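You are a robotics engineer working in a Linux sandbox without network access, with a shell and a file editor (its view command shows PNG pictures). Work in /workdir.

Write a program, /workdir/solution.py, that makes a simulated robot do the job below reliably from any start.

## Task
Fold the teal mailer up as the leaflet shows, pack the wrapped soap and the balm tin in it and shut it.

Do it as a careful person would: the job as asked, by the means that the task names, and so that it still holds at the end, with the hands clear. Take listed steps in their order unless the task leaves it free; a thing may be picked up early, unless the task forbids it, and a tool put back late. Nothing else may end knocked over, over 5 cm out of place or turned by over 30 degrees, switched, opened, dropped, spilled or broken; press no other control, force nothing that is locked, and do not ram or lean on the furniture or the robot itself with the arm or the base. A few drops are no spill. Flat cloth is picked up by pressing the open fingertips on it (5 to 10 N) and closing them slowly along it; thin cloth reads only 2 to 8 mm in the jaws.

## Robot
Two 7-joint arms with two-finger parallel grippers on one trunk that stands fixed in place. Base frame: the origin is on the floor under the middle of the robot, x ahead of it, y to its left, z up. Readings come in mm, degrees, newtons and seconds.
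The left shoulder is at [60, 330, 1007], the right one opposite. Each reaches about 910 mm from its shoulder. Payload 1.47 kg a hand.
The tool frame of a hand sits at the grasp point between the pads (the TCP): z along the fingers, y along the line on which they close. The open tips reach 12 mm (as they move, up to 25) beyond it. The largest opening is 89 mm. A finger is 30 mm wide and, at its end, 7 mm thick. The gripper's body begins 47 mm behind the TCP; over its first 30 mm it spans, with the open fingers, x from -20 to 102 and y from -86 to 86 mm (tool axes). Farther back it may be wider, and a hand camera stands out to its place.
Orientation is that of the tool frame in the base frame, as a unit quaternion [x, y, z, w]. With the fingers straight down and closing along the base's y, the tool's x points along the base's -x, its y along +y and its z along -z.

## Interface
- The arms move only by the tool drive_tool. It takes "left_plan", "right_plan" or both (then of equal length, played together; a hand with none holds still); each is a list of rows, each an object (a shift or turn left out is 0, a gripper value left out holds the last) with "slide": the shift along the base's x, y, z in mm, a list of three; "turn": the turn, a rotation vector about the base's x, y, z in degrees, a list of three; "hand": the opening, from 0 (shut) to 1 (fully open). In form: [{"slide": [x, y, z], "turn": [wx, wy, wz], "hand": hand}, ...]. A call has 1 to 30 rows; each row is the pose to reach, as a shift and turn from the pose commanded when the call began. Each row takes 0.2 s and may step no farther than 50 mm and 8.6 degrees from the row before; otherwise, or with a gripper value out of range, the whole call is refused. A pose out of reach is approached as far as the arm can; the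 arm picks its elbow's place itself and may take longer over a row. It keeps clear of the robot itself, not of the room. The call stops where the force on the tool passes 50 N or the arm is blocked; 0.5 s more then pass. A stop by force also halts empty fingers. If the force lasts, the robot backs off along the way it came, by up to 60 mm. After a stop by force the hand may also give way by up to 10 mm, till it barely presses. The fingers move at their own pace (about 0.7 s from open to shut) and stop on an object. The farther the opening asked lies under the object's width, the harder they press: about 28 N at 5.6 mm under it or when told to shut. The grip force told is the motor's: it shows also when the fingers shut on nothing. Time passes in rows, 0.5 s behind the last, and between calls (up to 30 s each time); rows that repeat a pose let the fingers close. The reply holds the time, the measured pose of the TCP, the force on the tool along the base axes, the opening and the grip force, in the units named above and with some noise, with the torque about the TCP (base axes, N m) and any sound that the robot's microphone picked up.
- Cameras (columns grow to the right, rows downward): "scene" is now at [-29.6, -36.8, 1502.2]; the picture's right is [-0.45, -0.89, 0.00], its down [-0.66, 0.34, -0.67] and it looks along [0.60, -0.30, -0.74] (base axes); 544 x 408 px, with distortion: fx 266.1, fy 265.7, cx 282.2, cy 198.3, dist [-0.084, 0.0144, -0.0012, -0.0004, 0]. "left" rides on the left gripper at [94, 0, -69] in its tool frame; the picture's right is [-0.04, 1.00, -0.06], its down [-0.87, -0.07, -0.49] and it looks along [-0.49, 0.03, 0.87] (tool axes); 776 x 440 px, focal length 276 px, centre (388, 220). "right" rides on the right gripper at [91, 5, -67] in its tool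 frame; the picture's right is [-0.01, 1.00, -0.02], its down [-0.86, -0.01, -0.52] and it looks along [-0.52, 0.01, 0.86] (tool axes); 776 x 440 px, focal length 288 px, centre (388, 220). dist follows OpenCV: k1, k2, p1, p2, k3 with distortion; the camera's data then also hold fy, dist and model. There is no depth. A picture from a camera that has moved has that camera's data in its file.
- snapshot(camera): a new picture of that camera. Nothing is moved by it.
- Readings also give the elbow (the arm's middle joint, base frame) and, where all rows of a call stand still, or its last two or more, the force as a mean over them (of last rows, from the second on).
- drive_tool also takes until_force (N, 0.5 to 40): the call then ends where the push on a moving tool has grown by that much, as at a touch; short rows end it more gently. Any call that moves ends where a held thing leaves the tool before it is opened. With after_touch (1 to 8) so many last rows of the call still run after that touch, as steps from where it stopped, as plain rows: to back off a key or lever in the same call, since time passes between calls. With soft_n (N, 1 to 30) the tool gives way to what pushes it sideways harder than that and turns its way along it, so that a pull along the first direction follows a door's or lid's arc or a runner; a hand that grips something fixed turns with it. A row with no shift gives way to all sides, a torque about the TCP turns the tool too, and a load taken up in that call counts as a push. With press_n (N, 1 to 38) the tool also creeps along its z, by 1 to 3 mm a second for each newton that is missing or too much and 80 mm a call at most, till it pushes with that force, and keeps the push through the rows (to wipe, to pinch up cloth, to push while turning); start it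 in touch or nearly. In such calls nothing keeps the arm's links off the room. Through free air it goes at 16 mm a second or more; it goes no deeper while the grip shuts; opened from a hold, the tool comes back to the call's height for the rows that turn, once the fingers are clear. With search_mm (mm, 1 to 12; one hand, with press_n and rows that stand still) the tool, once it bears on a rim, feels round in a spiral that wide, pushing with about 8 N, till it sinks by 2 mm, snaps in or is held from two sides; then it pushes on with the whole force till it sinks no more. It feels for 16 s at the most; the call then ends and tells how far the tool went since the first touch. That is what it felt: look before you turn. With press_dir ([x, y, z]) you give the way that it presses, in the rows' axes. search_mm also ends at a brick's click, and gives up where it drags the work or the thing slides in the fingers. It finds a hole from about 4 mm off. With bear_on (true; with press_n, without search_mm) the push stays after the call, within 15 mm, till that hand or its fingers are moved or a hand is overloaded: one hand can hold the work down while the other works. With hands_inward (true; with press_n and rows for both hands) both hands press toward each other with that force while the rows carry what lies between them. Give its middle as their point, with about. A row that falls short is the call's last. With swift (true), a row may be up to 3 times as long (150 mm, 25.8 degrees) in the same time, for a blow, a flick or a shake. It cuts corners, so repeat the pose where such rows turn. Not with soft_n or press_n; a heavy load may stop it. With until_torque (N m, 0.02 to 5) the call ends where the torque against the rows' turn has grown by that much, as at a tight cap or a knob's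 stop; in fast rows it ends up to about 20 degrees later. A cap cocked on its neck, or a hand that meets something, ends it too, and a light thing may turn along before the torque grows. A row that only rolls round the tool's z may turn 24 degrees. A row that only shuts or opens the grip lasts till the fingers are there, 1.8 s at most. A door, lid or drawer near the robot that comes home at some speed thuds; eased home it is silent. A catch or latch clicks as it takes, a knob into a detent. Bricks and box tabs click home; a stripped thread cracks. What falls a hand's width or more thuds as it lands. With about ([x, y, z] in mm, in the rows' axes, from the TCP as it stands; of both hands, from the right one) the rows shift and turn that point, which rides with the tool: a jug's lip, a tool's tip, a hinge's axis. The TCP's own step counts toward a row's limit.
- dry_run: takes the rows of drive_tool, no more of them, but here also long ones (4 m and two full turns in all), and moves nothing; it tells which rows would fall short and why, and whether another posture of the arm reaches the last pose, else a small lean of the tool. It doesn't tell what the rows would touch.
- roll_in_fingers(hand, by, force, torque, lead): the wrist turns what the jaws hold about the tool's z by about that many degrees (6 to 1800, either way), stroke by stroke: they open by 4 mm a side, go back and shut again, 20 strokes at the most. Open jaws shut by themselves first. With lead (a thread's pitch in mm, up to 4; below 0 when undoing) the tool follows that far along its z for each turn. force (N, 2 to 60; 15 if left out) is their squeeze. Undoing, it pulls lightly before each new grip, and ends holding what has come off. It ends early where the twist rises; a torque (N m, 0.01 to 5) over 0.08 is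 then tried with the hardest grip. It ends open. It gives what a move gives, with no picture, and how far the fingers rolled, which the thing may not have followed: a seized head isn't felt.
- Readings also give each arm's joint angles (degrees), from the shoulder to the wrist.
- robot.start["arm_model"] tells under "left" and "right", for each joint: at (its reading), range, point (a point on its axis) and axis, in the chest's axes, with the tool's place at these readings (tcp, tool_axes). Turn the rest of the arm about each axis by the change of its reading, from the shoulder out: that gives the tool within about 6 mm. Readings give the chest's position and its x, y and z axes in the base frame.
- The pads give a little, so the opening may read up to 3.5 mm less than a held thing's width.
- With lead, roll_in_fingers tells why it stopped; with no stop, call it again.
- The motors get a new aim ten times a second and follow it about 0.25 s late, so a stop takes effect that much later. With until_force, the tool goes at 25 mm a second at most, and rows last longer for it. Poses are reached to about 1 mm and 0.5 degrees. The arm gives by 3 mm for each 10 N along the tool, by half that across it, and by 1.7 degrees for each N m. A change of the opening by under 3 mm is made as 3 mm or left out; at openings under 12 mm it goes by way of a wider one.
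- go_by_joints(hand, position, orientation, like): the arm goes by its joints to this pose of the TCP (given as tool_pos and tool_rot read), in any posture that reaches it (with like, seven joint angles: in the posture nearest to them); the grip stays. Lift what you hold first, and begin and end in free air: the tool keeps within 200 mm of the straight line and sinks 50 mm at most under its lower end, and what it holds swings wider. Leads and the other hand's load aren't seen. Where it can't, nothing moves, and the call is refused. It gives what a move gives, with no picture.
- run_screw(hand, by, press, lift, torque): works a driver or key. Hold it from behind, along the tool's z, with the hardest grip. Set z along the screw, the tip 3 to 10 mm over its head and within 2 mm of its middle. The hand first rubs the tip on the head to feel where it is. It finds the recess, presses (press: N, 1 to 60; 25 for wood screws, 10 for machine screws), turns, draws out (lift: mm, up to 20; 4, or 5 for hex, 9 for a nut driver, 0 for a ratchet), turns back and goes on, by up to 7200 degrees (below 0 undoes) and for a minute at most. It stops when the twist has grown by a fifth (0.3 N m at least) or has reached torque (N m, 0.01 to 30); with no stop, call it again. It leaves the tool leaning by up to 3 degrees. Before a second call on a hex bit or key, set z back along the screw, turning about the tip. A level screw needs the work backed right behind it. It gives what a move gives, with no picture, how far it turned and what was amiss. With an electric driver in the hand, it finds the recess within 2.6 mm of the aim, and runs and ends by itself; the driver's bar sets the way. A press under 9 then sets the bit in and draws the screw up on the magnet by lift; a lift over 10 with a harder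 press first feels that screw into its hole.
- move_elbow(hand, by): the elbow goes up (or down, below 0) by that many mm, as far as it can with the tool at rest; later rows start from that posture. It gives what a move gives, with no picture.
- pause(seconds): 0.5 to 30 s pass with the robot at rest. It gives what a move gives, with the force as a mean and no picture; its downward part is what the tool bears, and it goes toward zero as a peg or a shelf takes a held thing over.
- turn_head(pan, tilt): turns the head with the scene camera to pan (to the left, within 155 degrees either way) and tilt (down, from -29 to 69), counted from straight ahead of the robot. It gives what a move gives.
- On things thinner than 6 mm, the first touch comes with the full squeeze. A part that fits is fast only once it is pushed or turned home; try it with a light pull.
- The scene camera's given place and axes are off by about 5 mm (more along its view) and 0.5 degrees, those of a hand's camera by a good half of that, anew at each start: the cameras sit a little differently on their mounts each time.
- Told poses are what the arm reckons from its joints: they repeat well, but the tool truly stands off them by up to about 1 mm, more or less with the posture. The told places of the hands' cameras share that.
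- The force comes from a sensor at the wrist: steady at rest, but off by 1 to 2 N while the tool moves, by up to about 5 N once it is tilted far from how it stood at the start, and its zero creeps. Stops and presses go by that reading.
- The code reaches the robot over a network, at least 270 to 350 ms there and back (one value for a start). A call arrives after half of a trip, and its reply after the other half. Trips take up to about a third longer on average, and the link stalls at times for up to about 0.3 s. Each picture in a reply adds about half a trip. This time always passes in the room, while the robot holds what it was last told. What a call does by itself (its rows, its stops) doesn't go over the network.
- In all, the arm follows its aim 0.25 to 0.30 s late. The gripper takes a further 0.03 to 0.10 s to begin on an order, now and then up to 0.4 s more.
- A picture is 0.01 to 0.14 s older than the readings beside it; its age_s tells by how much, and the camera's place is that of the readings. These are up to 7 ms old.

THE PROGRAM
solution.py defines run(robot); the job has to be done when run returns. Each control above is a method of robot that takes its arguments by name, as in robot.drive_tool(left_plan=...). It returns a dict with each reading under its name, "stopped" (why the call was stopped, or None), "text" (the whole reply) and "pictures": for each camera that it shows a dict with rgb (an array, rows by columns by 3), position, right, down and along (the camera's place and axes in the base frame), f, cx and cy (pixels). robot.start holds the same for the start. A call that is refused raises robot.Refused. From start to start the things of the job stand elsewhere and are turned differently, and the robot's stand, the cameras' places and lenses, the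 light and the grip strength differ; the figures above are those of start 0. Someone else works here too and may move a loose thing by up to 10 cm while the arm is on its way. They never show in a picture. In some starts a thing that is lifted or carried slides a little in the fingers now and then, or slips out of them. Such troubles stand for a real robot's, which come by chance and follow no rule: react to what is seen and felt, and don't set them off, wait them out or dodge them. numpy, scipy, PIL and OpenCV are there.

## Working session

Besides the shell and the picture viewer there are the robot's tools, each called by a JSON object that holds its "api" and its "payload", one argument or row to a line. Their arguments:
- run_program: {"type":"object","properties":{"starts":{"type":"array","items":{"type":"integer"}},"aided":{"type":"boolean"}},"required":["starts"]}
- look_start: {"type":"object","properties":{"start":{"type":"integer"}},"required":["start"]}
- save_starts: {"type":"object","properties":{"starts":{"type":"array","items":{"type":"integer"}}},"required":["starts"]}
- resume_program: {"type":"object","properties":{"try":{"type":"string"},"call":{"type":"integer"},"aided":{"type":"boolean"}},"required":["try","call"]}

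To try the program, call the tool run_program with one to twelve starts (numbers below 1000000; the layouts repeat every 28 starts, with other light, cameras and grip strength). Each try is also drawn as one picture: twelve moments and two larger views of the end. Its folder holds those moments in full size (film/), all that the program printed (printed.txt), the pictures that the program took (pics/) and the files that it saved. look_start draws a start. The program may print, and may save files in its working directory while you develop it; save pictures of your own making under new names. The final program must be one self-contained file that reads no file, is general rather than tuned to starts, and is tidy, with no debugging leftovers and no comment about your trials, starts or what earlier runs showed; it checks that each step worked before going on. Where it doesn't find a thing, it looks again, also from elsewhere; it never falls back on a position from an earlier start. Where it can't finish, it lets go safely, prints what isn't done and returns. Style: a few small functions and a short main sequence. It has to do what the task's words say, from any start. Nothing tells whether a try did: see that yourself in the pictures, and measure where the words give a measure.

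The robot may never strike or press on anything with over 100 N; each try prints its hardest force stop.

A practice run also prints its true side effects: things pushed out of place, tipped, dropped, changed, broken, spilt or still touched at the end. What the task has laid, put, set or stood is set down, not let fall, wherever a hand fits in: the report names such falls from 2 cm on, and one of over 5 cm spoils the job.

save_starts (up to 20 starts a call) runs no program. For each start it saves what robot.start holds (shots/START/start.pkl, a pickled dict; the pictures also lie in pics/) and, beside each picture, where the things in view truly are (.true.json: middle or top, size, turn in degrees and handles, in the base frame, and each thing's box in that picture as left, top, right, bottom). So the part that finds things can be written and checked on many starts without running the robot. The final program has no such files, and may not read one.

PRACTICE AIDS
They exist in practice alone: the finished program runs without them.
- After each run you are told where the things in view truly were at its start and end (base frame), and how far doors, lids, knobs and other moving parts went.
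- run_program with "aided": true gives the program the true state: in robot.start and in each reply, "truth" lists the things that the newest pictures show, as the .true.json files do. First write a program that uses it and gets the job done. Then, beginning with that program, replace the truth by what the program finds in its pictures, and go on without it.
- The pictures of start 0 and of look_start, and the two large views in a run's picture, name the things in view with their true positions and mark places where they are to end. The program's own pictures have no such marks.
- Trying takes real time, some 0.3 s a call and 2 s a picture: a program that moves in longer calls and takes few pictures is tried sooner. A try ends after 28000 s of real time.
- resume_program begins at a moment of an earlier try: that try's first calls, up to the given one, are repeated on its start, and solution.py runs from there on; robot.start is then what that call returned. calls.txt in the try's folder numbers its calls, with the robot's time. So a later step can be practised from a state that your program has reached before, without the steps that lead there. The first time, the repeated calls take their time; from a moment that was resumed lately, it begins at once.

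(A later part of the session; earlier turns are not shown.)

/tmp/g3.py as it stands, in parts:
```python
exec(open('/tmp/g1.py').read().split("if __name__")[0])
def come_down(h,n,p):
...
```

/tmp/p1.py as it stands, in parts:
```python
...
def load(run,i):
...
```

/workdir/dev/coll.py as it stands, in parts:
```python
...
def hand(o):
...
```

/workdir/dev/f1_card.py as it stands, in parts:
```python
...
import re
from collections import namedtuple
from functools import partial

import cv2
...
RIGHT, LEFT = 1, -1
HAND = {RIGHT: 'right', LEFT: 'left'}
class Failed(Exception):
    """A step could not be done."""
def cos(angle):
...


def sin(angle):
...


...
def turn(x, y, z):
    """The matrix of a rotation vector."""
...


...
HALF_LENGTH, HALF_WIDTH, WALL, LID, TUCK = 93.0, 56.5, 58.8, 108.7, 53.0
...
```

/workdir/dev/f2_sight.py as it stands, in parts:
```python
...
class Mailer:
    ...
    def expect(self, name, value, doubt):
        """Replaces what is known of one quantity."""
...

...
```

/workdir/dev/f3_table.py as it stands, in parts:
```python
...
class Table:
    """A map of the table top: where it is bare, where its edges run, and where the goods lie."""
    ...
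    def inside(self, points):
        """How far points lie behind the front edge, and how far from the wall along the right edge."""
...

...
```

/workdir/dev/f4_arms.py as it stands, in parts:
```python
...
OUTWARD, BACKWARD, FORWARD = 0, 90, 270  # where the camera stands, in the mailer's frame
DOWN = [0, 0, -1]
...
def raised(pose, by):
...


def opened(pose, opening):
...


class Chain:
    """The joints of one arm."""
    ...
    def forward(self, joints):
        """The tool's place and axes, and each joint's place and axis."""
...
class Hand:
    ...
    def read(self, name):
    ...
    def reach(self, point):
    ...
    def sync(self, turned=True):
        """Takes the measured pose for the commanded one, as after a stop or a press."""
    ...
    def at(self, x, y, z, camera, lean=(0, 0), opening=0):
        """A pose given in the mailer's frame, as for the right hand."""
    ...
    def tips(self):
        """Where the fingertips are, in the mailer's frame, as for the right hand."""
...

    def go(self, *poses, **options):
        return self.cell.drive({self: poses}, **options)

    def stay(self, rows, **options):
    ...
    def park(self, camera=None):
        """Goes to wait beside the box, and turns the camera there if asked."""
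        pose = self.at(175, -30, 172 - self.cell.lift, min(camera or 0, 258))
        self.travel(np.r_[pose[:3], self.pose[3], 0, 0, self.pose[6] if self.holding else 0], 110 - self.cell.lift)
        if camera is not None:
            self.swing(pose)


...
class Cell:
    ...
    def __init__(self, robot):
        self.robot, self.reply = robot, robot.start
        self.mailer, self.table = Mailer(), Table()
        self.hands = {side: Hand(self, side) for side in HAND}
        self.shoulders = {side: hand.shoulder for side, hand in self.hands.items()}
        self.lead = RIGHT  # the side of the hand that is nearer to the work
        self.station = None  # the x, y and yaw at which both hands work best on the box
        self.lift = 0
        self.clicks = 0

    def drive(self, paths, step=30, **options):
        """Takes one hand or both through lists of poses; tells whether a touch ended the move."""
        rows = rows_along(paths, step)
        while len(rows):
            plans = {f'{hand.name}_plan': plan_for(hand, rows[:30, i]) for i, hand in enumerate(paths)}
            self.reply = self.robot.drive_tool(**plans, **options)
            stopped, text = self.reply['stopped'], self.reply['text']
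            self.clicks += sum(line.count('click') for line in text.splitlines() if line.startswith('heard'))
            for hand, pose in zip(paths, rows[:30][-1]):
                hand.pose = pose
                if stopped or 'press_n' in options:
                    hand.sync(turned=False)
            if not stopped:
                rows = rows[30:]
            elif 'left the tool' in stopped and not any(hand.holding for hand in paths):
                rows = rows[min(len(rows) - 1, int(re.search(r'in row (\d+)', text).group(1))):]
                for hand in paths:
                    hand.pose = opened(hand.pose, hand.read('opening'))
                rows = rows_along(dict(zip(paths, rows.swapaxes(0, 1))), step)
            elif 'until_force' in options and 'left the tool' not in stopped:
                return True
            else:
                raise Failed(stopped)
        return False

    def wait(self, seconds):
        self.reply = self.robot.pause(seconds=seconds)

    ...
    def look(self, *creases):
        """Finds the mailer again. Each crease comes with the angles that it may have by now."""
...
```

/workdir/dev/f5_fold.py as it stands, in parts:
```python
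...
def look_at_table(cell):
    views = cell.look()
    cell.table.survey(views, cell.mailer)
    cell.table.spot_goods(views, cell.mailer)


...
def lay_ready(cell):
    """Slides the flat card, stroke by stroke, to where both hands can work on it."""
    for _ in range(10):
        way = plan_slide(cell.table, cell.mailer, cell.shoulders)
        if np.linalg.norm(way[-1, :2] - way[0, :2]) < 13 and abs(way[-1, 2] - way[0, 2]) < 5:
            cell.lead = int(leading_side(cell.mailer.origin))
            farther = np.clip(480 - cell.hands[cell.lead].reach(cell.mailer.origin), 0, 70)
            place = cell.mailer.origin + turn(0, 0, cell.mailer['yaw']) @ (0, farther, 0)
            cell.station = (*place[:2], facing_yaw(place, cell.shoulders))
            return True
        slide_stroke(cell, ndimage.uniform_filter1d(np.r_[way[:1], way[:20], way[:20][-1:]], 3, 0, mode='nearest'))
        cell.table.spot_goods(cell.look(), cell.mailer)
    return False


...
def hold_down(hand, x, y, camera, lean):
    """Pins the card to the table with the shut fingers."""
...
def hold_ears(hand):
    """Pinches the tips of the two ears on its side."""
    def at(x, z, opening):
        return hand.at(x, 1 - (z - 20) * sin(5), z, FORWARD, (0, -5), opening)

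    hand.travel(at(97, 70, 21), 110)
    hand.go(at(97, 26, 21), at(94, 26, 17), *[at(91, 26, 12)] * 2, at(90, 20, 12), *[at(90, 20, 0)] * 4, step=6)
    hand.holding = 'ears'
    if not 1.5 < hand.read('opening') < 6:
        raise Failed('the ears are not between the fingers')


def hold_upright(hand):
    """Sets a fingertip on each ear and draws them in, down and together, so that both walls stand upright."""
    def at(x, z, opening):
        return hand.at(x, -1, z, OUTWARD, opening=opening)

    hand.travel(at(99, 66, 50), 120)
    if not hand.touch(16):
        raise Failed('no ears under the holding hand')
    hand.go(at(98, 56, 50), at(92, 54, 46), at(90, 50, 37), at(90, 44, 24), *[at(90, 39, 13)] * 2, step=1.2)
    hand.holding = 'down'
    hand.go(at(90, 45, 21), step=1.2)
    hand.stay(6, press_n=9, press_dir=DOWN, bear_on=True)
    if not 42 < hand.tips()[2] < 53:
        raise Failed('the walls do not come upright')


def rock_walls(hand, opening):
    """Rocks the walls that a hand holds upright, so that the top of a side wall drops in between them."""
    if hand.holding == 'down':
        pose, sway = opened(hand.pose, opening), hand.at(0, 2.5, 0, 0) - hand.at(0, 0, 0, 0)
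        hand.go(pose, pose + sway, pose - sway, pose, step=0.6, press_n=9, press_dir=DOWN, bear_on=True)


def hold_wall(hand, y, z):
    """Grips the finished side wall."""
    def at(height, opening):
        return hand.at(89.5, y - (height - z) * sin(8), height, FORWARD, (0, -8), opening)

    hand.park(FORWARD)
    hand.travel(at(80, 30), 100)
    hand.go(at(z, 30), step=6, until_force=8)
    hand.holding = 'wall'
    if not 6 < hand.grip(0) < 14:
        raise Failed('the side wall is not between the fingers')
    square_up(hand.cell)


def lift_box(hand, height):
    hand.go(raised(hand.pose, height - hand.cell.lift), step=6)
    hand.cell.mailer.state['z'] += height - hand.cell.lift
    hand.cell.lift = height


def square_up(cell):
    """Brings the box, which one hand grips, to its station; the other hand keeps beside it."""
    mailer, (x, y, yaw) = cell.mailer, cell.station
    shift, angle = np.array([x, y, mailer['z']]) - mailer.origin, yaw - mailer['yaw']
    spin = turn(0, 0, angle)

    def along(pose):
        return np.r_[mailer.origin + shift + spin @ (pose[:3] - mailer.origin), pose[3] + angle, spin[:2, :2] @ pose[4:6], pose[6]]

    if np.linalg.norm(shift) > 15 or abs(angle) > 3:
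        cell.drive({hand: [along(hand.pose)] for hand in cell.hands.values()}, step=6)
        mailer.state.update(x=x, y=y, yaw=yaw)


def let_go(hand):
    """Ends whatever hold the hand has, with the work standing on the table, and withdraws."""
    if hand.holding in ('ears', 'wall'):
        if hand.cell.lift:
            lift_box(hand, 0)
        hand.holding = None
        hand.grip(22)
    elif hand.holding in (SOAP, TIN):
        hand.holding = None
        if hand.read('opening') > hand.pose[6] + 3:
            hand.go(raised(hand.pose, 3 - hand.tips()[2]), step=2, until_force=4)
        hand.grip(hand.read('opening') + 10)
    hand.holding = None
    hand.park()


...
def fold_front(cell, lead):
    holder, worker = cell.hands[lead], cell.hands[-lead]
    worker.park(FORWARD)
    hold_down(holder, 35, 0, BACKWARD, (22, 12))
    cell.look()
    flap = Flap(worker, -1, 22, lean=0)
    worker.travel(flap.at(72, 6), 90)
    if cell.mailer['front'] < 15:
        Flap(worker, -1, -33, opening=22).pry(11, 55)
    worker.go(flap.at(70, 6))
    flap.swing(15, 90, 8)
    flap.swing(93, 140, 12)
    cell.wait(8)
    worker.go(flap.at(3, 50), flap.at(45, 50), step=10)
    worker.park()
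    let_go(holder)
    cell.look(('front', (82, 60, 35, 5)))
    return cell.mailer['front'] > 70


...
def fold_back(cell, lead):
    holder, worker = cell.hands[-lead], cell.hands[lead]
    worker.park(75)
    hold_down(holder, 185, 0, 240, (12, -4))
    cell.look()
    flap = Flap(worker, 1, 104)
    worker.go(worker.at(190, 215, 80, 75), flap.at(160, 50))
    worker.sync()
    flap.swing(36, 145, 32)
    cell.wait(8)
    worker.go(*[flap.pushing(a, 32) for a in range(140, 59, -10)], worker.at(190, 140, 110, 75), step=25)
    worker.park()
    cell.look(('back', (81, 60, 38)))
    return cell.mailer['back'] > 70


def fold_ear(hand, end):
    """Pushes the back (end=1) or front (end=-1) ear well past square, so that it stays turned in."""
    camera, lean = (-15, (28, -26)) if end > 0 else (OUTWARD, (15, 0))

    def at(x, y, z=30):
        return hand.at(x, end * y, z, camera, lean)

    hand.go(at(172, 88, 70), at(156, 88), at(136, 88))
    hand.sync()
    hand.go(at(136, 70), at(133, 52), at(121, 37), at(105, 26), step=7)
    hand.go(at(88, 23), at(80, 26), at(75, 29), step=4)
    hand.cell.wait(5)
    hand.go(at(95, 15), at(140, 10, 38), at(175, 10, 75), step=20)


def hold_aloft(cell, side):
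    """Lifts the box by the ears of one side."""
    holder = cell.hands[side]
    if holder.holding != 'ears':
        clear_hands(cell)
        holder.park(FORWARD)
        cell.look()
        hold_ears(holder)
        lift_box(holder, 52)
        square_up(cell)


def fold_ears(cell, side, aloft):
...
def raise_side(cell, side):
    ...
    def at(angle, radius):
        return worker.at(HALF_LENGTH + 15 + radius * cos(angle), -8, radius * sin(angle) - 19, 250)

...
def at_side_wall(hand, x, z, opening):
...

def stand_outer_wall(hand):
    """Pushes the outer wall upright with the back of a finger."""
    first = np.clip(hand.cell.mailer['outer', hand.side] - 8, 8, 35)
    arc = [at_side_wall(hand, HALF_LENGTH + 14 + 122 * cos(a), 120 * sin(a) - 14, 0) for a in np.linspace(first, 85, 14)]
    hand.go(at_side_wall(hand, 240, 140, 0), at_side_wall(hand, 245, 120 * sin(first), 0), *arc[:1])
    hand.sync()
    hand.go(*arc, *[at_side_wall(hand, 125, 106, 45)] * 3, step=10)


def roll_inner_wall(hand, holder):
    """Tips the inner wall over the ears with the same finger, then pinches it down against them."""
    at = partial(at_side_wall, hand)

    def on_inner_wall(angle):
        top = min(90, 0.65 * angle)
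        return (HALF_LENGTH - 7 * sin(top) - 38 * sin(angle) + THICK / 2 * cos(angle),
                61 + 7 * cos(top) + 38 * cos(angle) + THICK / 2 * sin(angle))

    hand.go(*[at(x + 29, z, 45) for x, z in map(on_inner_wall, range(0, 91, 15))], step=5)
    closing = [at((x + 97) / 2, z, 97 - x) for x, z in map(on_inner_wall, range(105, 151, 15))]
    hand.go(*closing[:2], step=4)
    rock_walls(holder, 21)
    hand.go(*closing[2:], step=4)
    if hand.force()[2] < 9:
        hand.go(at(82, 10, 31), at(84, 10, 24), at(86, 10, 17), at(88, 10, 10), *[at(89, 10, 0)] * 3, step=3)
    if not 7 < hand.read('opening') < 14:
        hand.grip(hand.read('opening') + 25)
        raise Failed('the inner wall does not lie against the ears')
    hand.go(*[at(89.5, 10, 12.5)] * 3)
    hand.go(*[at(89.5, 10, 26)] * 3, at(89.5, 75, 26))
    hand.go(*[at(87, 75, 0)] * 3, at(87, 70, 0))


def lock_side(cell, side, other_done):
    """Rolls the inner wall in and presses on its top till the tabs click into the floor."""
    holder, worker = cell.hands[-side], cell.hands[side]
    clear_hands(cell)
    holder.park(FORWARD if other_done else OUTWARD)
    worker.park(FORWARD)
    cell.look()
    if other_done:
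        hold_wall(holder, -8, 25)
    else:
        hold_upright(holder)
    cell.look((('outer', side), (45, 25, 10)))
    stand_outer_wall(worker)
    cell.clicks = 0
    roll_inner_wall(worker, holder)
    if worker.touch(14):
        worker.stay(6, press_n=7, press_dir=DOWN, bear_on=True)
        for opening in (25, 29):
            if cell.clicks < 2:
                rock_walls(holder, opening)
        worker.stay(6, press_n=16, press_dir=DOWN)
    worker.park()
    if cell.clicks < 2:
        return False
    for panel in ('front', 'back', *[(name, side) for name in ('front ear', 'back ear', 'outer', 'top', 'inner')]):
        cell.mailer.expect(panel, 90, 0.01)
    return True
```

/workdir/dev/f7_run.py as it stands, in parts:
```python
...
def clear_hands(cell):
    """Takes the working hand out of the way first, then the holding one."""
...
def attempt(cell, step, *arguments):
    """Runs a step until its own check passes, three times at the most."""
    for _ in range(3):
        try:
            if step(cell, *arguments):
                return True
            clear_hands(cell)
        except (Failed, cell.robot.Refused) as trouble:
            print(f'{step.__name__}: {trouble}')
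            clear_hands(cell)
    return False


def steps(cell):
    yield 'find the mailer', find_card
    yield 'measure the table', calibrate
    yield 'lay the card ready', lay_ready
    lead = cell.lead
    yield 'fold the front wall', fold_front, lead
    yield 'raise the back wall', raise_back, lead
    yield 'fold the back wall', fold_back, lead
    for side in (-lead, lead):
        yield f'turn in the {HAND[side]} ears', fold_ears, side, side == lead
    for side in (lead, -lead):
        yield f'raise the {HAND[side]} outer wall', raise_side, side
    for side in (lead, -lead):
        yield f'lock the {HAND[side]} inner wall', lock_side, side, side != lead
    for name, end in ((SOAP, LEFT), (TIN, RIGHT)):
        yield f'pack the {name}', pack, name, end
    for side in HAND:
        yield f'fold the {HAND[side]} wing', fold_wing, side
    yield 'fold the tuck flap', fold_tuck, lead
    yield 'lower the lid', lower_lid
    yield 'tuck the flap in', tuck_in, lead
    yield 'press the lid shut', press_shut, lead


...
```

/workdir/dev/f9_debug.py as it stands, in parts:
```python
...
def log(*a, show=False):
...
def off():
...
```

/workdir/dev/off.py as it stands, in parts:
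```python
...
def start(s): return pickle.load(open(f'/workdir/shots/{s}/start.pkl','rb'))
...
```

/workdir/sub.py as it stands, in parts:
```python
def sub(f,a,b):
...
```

```bash
cd /workdir && cp /tmp/w2.py dev/elbow_plan.py; cp /tmp/g1.py /tmp/g3.py /tmp/p1.py dev/; cat > dev/elbow.py <<'E'
# elbow.py RUN : least clearance of the right elbow from the wall, extremes of q4/q7
exec(open('/workdir/dev/off.py').read()); exec(open('/workdir/dev/f4_arms.py').read())
def elbow(t,ch,q):
    _,_,P,A=ch.forward(np.array(q,float)); n=t.axes[:,1]; c=abs(A[3]@n)
    return round(t.inside(P[3])[1]-108*c-35*np.sqrt(1-c*c))-14
ch=Chain(start(0),RIGHT)
for d in sorted(glob.glob(f'/workdir/runs/{sys.argv[1]}*')):
    S=pickle.load(open(sorted(glob.glob(d+'/step*.pkl'))[-1],'rb')); t=Table(); t.__dict__.update(S['table']); v=[]; w=[]
    for l in open(d+'/log.txt'):
        for h,q in re.findall(r' ([lr])\[[^]]*\] F\S* o\d+ q\[([^]]*)\]',l):
            q=np.array(q.split(','),int); n=h+l.split()[0]+l.split()[2].split('/')[0]
            if h=='r': v.append((elbow(t,ch,q),n))
            w.append((q,n))
    print(d.split('start')[-1],'elbow',*min(v),*[f'| q{i+1} %d %s'%max((abs(q[i]),n) for q,n in w) for i in (2,3,6)])
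E
python3 - <<'E'
from sub import sub
sub('f4', """        pose = self.at(175, -30, 172 - self.cell.lift, min(camera or 0, 258))
""", """        pose = self.at(175, -30, 172 - self.cell.lift, camera or 0)
        bearing = self.bearing(pose[:3])
        pose[:3] += turn(0, 0, bearing) @ (max(0, 380 - self.reach(pose[:3])), 0, 0)
        pose[3] = np.clip(pose[3], bearing - 160, bearing + 160)
""")
sub('f4', """    def go(self, *poses, **options):""", '''    def check_grip(self):
        """Notices when what the fingers held is gone."""
        if self.holding not in (None, 'down') and abs(self.read('opening') - self.pose[6]) < 1.4:
            lost, self.holding = self.holding, None
            self.cell.note_lift(0)
            raise Failed(f'the {self.name} hand has no grip on the {lost}')

    def go(self, *poses, **options):''')
sub('f4', """            if not stopped:
                rows = rows[30:]
            elif 'left the tool' in stopped and not any(hand.holding for hand in paths):
""", """            for hand in self.hands.values():
                hand.check_grip()
            if not stopped:
                rows = rows[30:]
            elif 'left the tool' in stopped:  # only a flap that the fingers were pushing
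""")
sub('f4', """                for hand in paths:
                    hand.pose = opened(hand.pose, hand.read('opening'))
""", """                for hand in paths:
                    hand.pose = hand.pose if hand.holding else opened(hand.pose, hand.read('opening'))
""")
sub('f4', "            elif 'until_force' in options and 'left the tool' not in stopped:\n", "            elif 'until_force' in options and 'blocked' not in stopped:\n")
sub('f4', """    def wait(self, seconds):""", '''    def note_lift(self, height):
        """Notes that the box is now at this height above the table."""
        self.mailer.state['z'] += height - self.lift
        self.lift = height

    def wait(self, seconds):''')
s=open('dev/f5_fold.py').read()
sub('f5', s[s.index('def lift_box('):s.index('def square_up(')], '')
sub('f5', "        lift_box(holder, 52)\n", "        holder.go(raised(holder.pose, 47), step=6)\n        cell.note_lift(47)\n")
sub('f5', "            lift_box(hand, 0)\n", "            hand.go(raised(hand.pose, -hand.cell.lift), step=3, until_force=8)\n            hand.cell.note_lift(0)\n")
sub('f5', "radius * sin(angle) - 19, 250)", "radius * sin(angle) - 17, 250)")
sub('f5', "np.clip(480 - cell.hands[cell.lead].reach(cell.mailer.origin), 0, 70)", "np.clip(510 - cell.hands[cell.lead].reach(cell.mailer.origin), 0, 100)")
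sub('f5', """    hand.go(at(90, 45, 21), step=1.2)
    hand.stay(6, press_n=9, press_dir=DOWN, bear_on=True)
    if not 42 < hand.tips()[2] < 53:
        raise Failed('the walls do not come upright')
""", """    if not 41 < hand.tips()[2] < 52:
        raise Failed('the walls do not come upright')
    hand.go(at(90, 45, 21), step=1.2)
""")
s=open('dev/f5_fold.py').read()
sub('f5', s[s.index('def rock_walls('):s.index('def hold_wall(')], '''def rock_walls(hand, rise=0):
    """Rocks the walls that a hand holds upright, so that the top of a side wall drops in between them."""
    if hand.holding == 'down':
        pose, sway = raised(hand.pose, rise), hand.at(0, 2.5, 0, 0) - hand.at(0, 0, 0, 0)
        hand.go(pose + sway, pose - sway, hand.pose, step=0.6)


''')
sub('f5', "    rock_walls(holder, 21)\n", "    rock_walls(holder)\n")
sub('f5', """    hand.go(*[at(89.5, 10, 12.5)] * 3)
""", """    hand.go(*[at(89.5, 12, 12.5)] * 3)
    rock_walls(holder)
""")
sub('f5', "hand.go(*[at(89.5, 10, 26)] * 3, at(89.5, 75, 26))", "hand.go(*[at(89.5, 12, 26)] * 3, at(89.5, 75, 26))")
sub('f5', """        for opening in (25, 29):
            if cell.clicks < 2:
                rock_walls(holder, opening)
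""", """        for rise in (0, -3, 2):
            if cell.clicks < 2:
                rock_walls(holder, rise)
""")
sub('f5', "worker.stay(6, press_n=7,", "worker.stay(6, press_n=5,")
# curled wall
sub('f5', """    hand.go(*[at(x + 29, z, 45) for x, z in map(on_inner_wall, range(0, 91, 15))], step=5)
    closing""", """    if hand.side in hand.cell.curled:
        hand.go(*[at(x + 29, z, 45) for x, z in ((92, 59), (87, 62), (78, 61), (60, 58))], step=2)
    else:
        hand.go(*[at(125, 106, 45)] * 3, *[at(x + 29, z, 45) for x, z in map(on_inner_wall, range(0, 91, 15))], step=5)
    hand.cell.curled.add(hand.side)
    closing""")
s=open('dev/f5_fold.py').read()
sub('f5', s[s.index('def stand_outer_wall('):s.index('def roll_inner_wall(')], '''def stand_outer_wall(hand):
    """Pushes the outer wall upright with the back of a finger: by the flap's edge, or by the bend if it is curled."""
    length, overlap, opening = (60, 6, 45) if hand.side in hand.cell.curled else (121, 15, 0)
    first = np.clip(hand.cell.mailer['outer', hand.side] - 8, 15, 35)
    arc = [(HALF_LENGTH + max(14, opening / 2 + 9) + length * cos(a), length * sin(a) - overlap) for a in np.linspace(first, 85, 14)]
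    hand.go(*[at_side_wall(hand, arc[0][0] + 36, z, opening) for z in (140, arc[0][1] + 6)])
    hand.sync()
    hand.go(*[at_side_wall(hand, x, z, opening) for x, z in arc], step=8)


''')
sub('f4', "        self.clicks = 0\n", "        self.clicks = 0\n        self.curled = set()  # the sides whose inner wall has been tipped over\n")
sub('f5', """    worker.park(FORWARD)
    cell.look()
    if other_done:""", """    worker.park(FORWARD)
    if side in cell.curled:
        for panel, angle in (('top', 52), ('inner', 61)):
            cell.mailer.expect((panel, side), angle, 8)
    cell.look((('outer', side), (50, 30, 90)))
    if other_done:""")
sub('f5', "    cell.look((('outer', side), (45, 25, 10)))\n", "    cell.look((('outer', side), (45, 25, 90)))\n")
sub('f9', "(45, 25, 10)", "(45, 25, 90)")
# ears
sub('f5', """    def at(x, y, z=30):
        return hand.at(x, end * y, z, camera, lean)

    hand.go(at(172, 88, 70), at(156, 88), at(136, 88))
""", """    def at(x, y, z=30):
        return hand.at(x, end * y, z, camera, lean)

    hand.go(at(150, 88, 64), at(144, 88, 45), at(136, 88))
""")
sub('f5', "    hand.go(at(95, 15), at(140, 10, 38), at(175, 10, 75), step=20)\n", "    hand.go(at(95, 15), at(130, 10, 36), hand.at(160, 0, 75, OUTWARD, (15, 0)), step=20)\n")
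sub('f5', "        hold_down(holder, 185, 0, 240, (12, -4))\n    worker.park(OUTWARD)", "        cell.look()\n        hold_down(holder, 55, -8, OUTWARD, (10, -4))\n    worker.park(OUTWARD)")
sub('f5', """    hand.holding = 'ears'
    if not 1.5 < hand.read('opening') < 6:
        raise Failed('the ears are not between the fingers')
""", """    hand.holding = 'ears'
    if not 1.5 < hand.read('opening') < 6:
        fold_ears(hand.cell, hand.side, aloft=False)
        raise Failed('the ears had to be turned in again')
""")
sub('f7', """    for side in (-lead, lead):
        yield f'turn in the {HAND[side]} ears', fold_ears, side, side == lead
    for side in (lead, -lead):
        yield f'raise""", """    for side in (LEFT, RIGHT):
        yield f'turn in the {HAND[side]} ears', fold_ears, side, side == RIGHT
    for side in (RIGHT, LEFT):
        yield f'raise""")
sub('f7', """        let_go(hand)
""", """        try:
            let_go(hand)
        except Failed as trouble:
            print(trouble)
            let_go(hand)
""")
s=open('dev/f7_run.py').read()
sub('f7', s[s.index('    for _ in range(3):'):s.index('def steps(')], """    for _ in range(3):
        try:
            if step(cell, *arguments):
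                return True
        except (Failed, cell.robot.Refused) as trouble:
            print(f'{step.__name__}: {trouble}')
        with suppress(Failed):
            clear_hands(cell)
    return False


""")
sub('f1', "from collections import namedtuple\n", "from collections import namedtuple\nfrom contextlib import suppress\n")
E
cat dev/coll.py; grep -h 'stopped in' runs/08*/log.txt runs/07*/log.txt | sed 's/.*stopped in row [0-9]* ([a-z]* hand)//; s/[0-9]\+/N/g' | cut -c1-110 | sort | uniq -c
```

```text
import numpy as np, cv2
from scipy.spatial.transform import Rotation as Rot
from scipy.spatial import cKDTree
exec(open('/workdir/dev/kin.py').read()); exec(open('/workdir/dev/base2.py').read()); exec(open('/workdir/dev/model.py').read())
def box(x,y,z,s=3):
    g=np.stack(np.meshgrid(*[np.linspace(a,b,int(abs(b-a)/s)+2) for a,b in(x,y,z)],indexing='ij'),-1)
    return np.vstack([g[i].reshape(-1,3) for i in(0,-1)]+[g[:,i].reshape(-1,3) for i in(0,-1)]+[g[:,:,i].reshape(-1,3) for i in(0,-1)])
from functools import lru_cache
@lru_cache(None)
def hand(o):
    t=tip_reach(o); h=o/2
    fing=np.vstack([box((-15,15),(s*h,s*(h+w)),(t-a,t-b),2) for s in(1,-1) for w,a,b in((6.5,0,8),(12.5,8,42))])
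    body=[box((-15,15),(s*h,s*(h+w)),(t-a,t-b),2) for s in(1,-1) for w,a,b in((16,40,43),(19,43,46),(22,46,49),(25,49,52),(28,52,55),(33,55,70))]
    body+=[box((-60,-30),(-12,12),(-118,-150))]
    body+=[box((-21,21),(-47,47),(-47,-80)),box((-37,37),(-50,50),(-80,-150))]
    a=np.linspace(0,6.28,60); body+=[np.c_[45*np.cos(a),45*np.sin(a),0*a+z] for z in range(-150,-290,-5)]
    return dict(finger=fing,body=np.vstack(body),cam=np.vstack([box((78,105),(-25,25),(-55,-88)),box((30,90),(-15,15),(-85,-130))]))
def hpts(k,p,cam,lean=(0,0),o=0):
    p,R=tcp(np.r_[k*p[0],p[1],p[2],90+k*(cam-90),k*lean[0],lean[1],o])
    return {n:p+R.apply(v) for n,v in hand(o).items()}
FL={}
for n,(_,_,_,o) in PANELS.items():
    o=np.array(o,np.float32); g=np.stack(np.meshgrid(np.arange(-216,217,2.),np.arange(-116,280,2.)),-1).reshape(-1,2)
    g=g[(g>=o.min(0)-1).all(1)&(g<=o.max(0)+1).all(1)]
    g=g[[cv2.pointPolygonTest(o,tuple(map(float,q)),False)>=0 for q in g]]; FL[n]=np.c_[g,0*g[:,0]+1.5]
def check(tag,ang,*hands,thr=12):
    T=placings(ang); out=[]; H=[hpts(*h) for h in hands]
    for h,hp in zip(hands,H):
        for part,P in hp.items():
            tr=cKDTree(P)
            if P[:,2].min()<thr and part!='finger': out.append(f'{h[0]}{part}-table {P[:,2].min():.0f}')
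            for n in PANELS:
                d=tr.query(FL[n]@T[n][0].T+T[n][1],distance_upper_bound=thr+2)[0].min()-1.5
                if d<thr: out.append(f"{h[0]}{part}-{n if isinstance(n,str) else n[0]+str(n[1])} {d:.0f}")
    if len(H)==2: out.append('hands %.0f'%cKDTree(np.vstack(list(H[0].values()))).query(np.vstack(list(H[1].values()))[::3])[0].min())
    print(tag,'; '.join(out))
      3 : the arm was blocked (forearm on something outside); the commanded pose is now the measu
      4 : the arm was blocked (forearm on something outside); the commanded pose is now the measur
      5 : the arm was blocked; the commanded pose is now the measured one
      4 : the force on the tool passed its limit at N N (the readings are from after the stop); the commanded pose is 
     67 : the held thing left the tool; the commanded pose is now the measured one
```

```bash
cd /workdir && ls && wc -l dev/f*.py
```

```text
dev
lg.sh
ln.sh
mk.py
mk.sh
mont.py
pics
pp.sh
runs
shots
solution.py
start0
sub.py
  148 dev/f1_card.py
  212 dev/f2_sight.py
  164 dev/f3_table.py
  267 dev/f4_arms.py
  426 dev/f5_fold.py
  263 dev/f6_pack.py
   58 dev/f7_run.py
   89 dev/f9_debug.py
 1627 total
```

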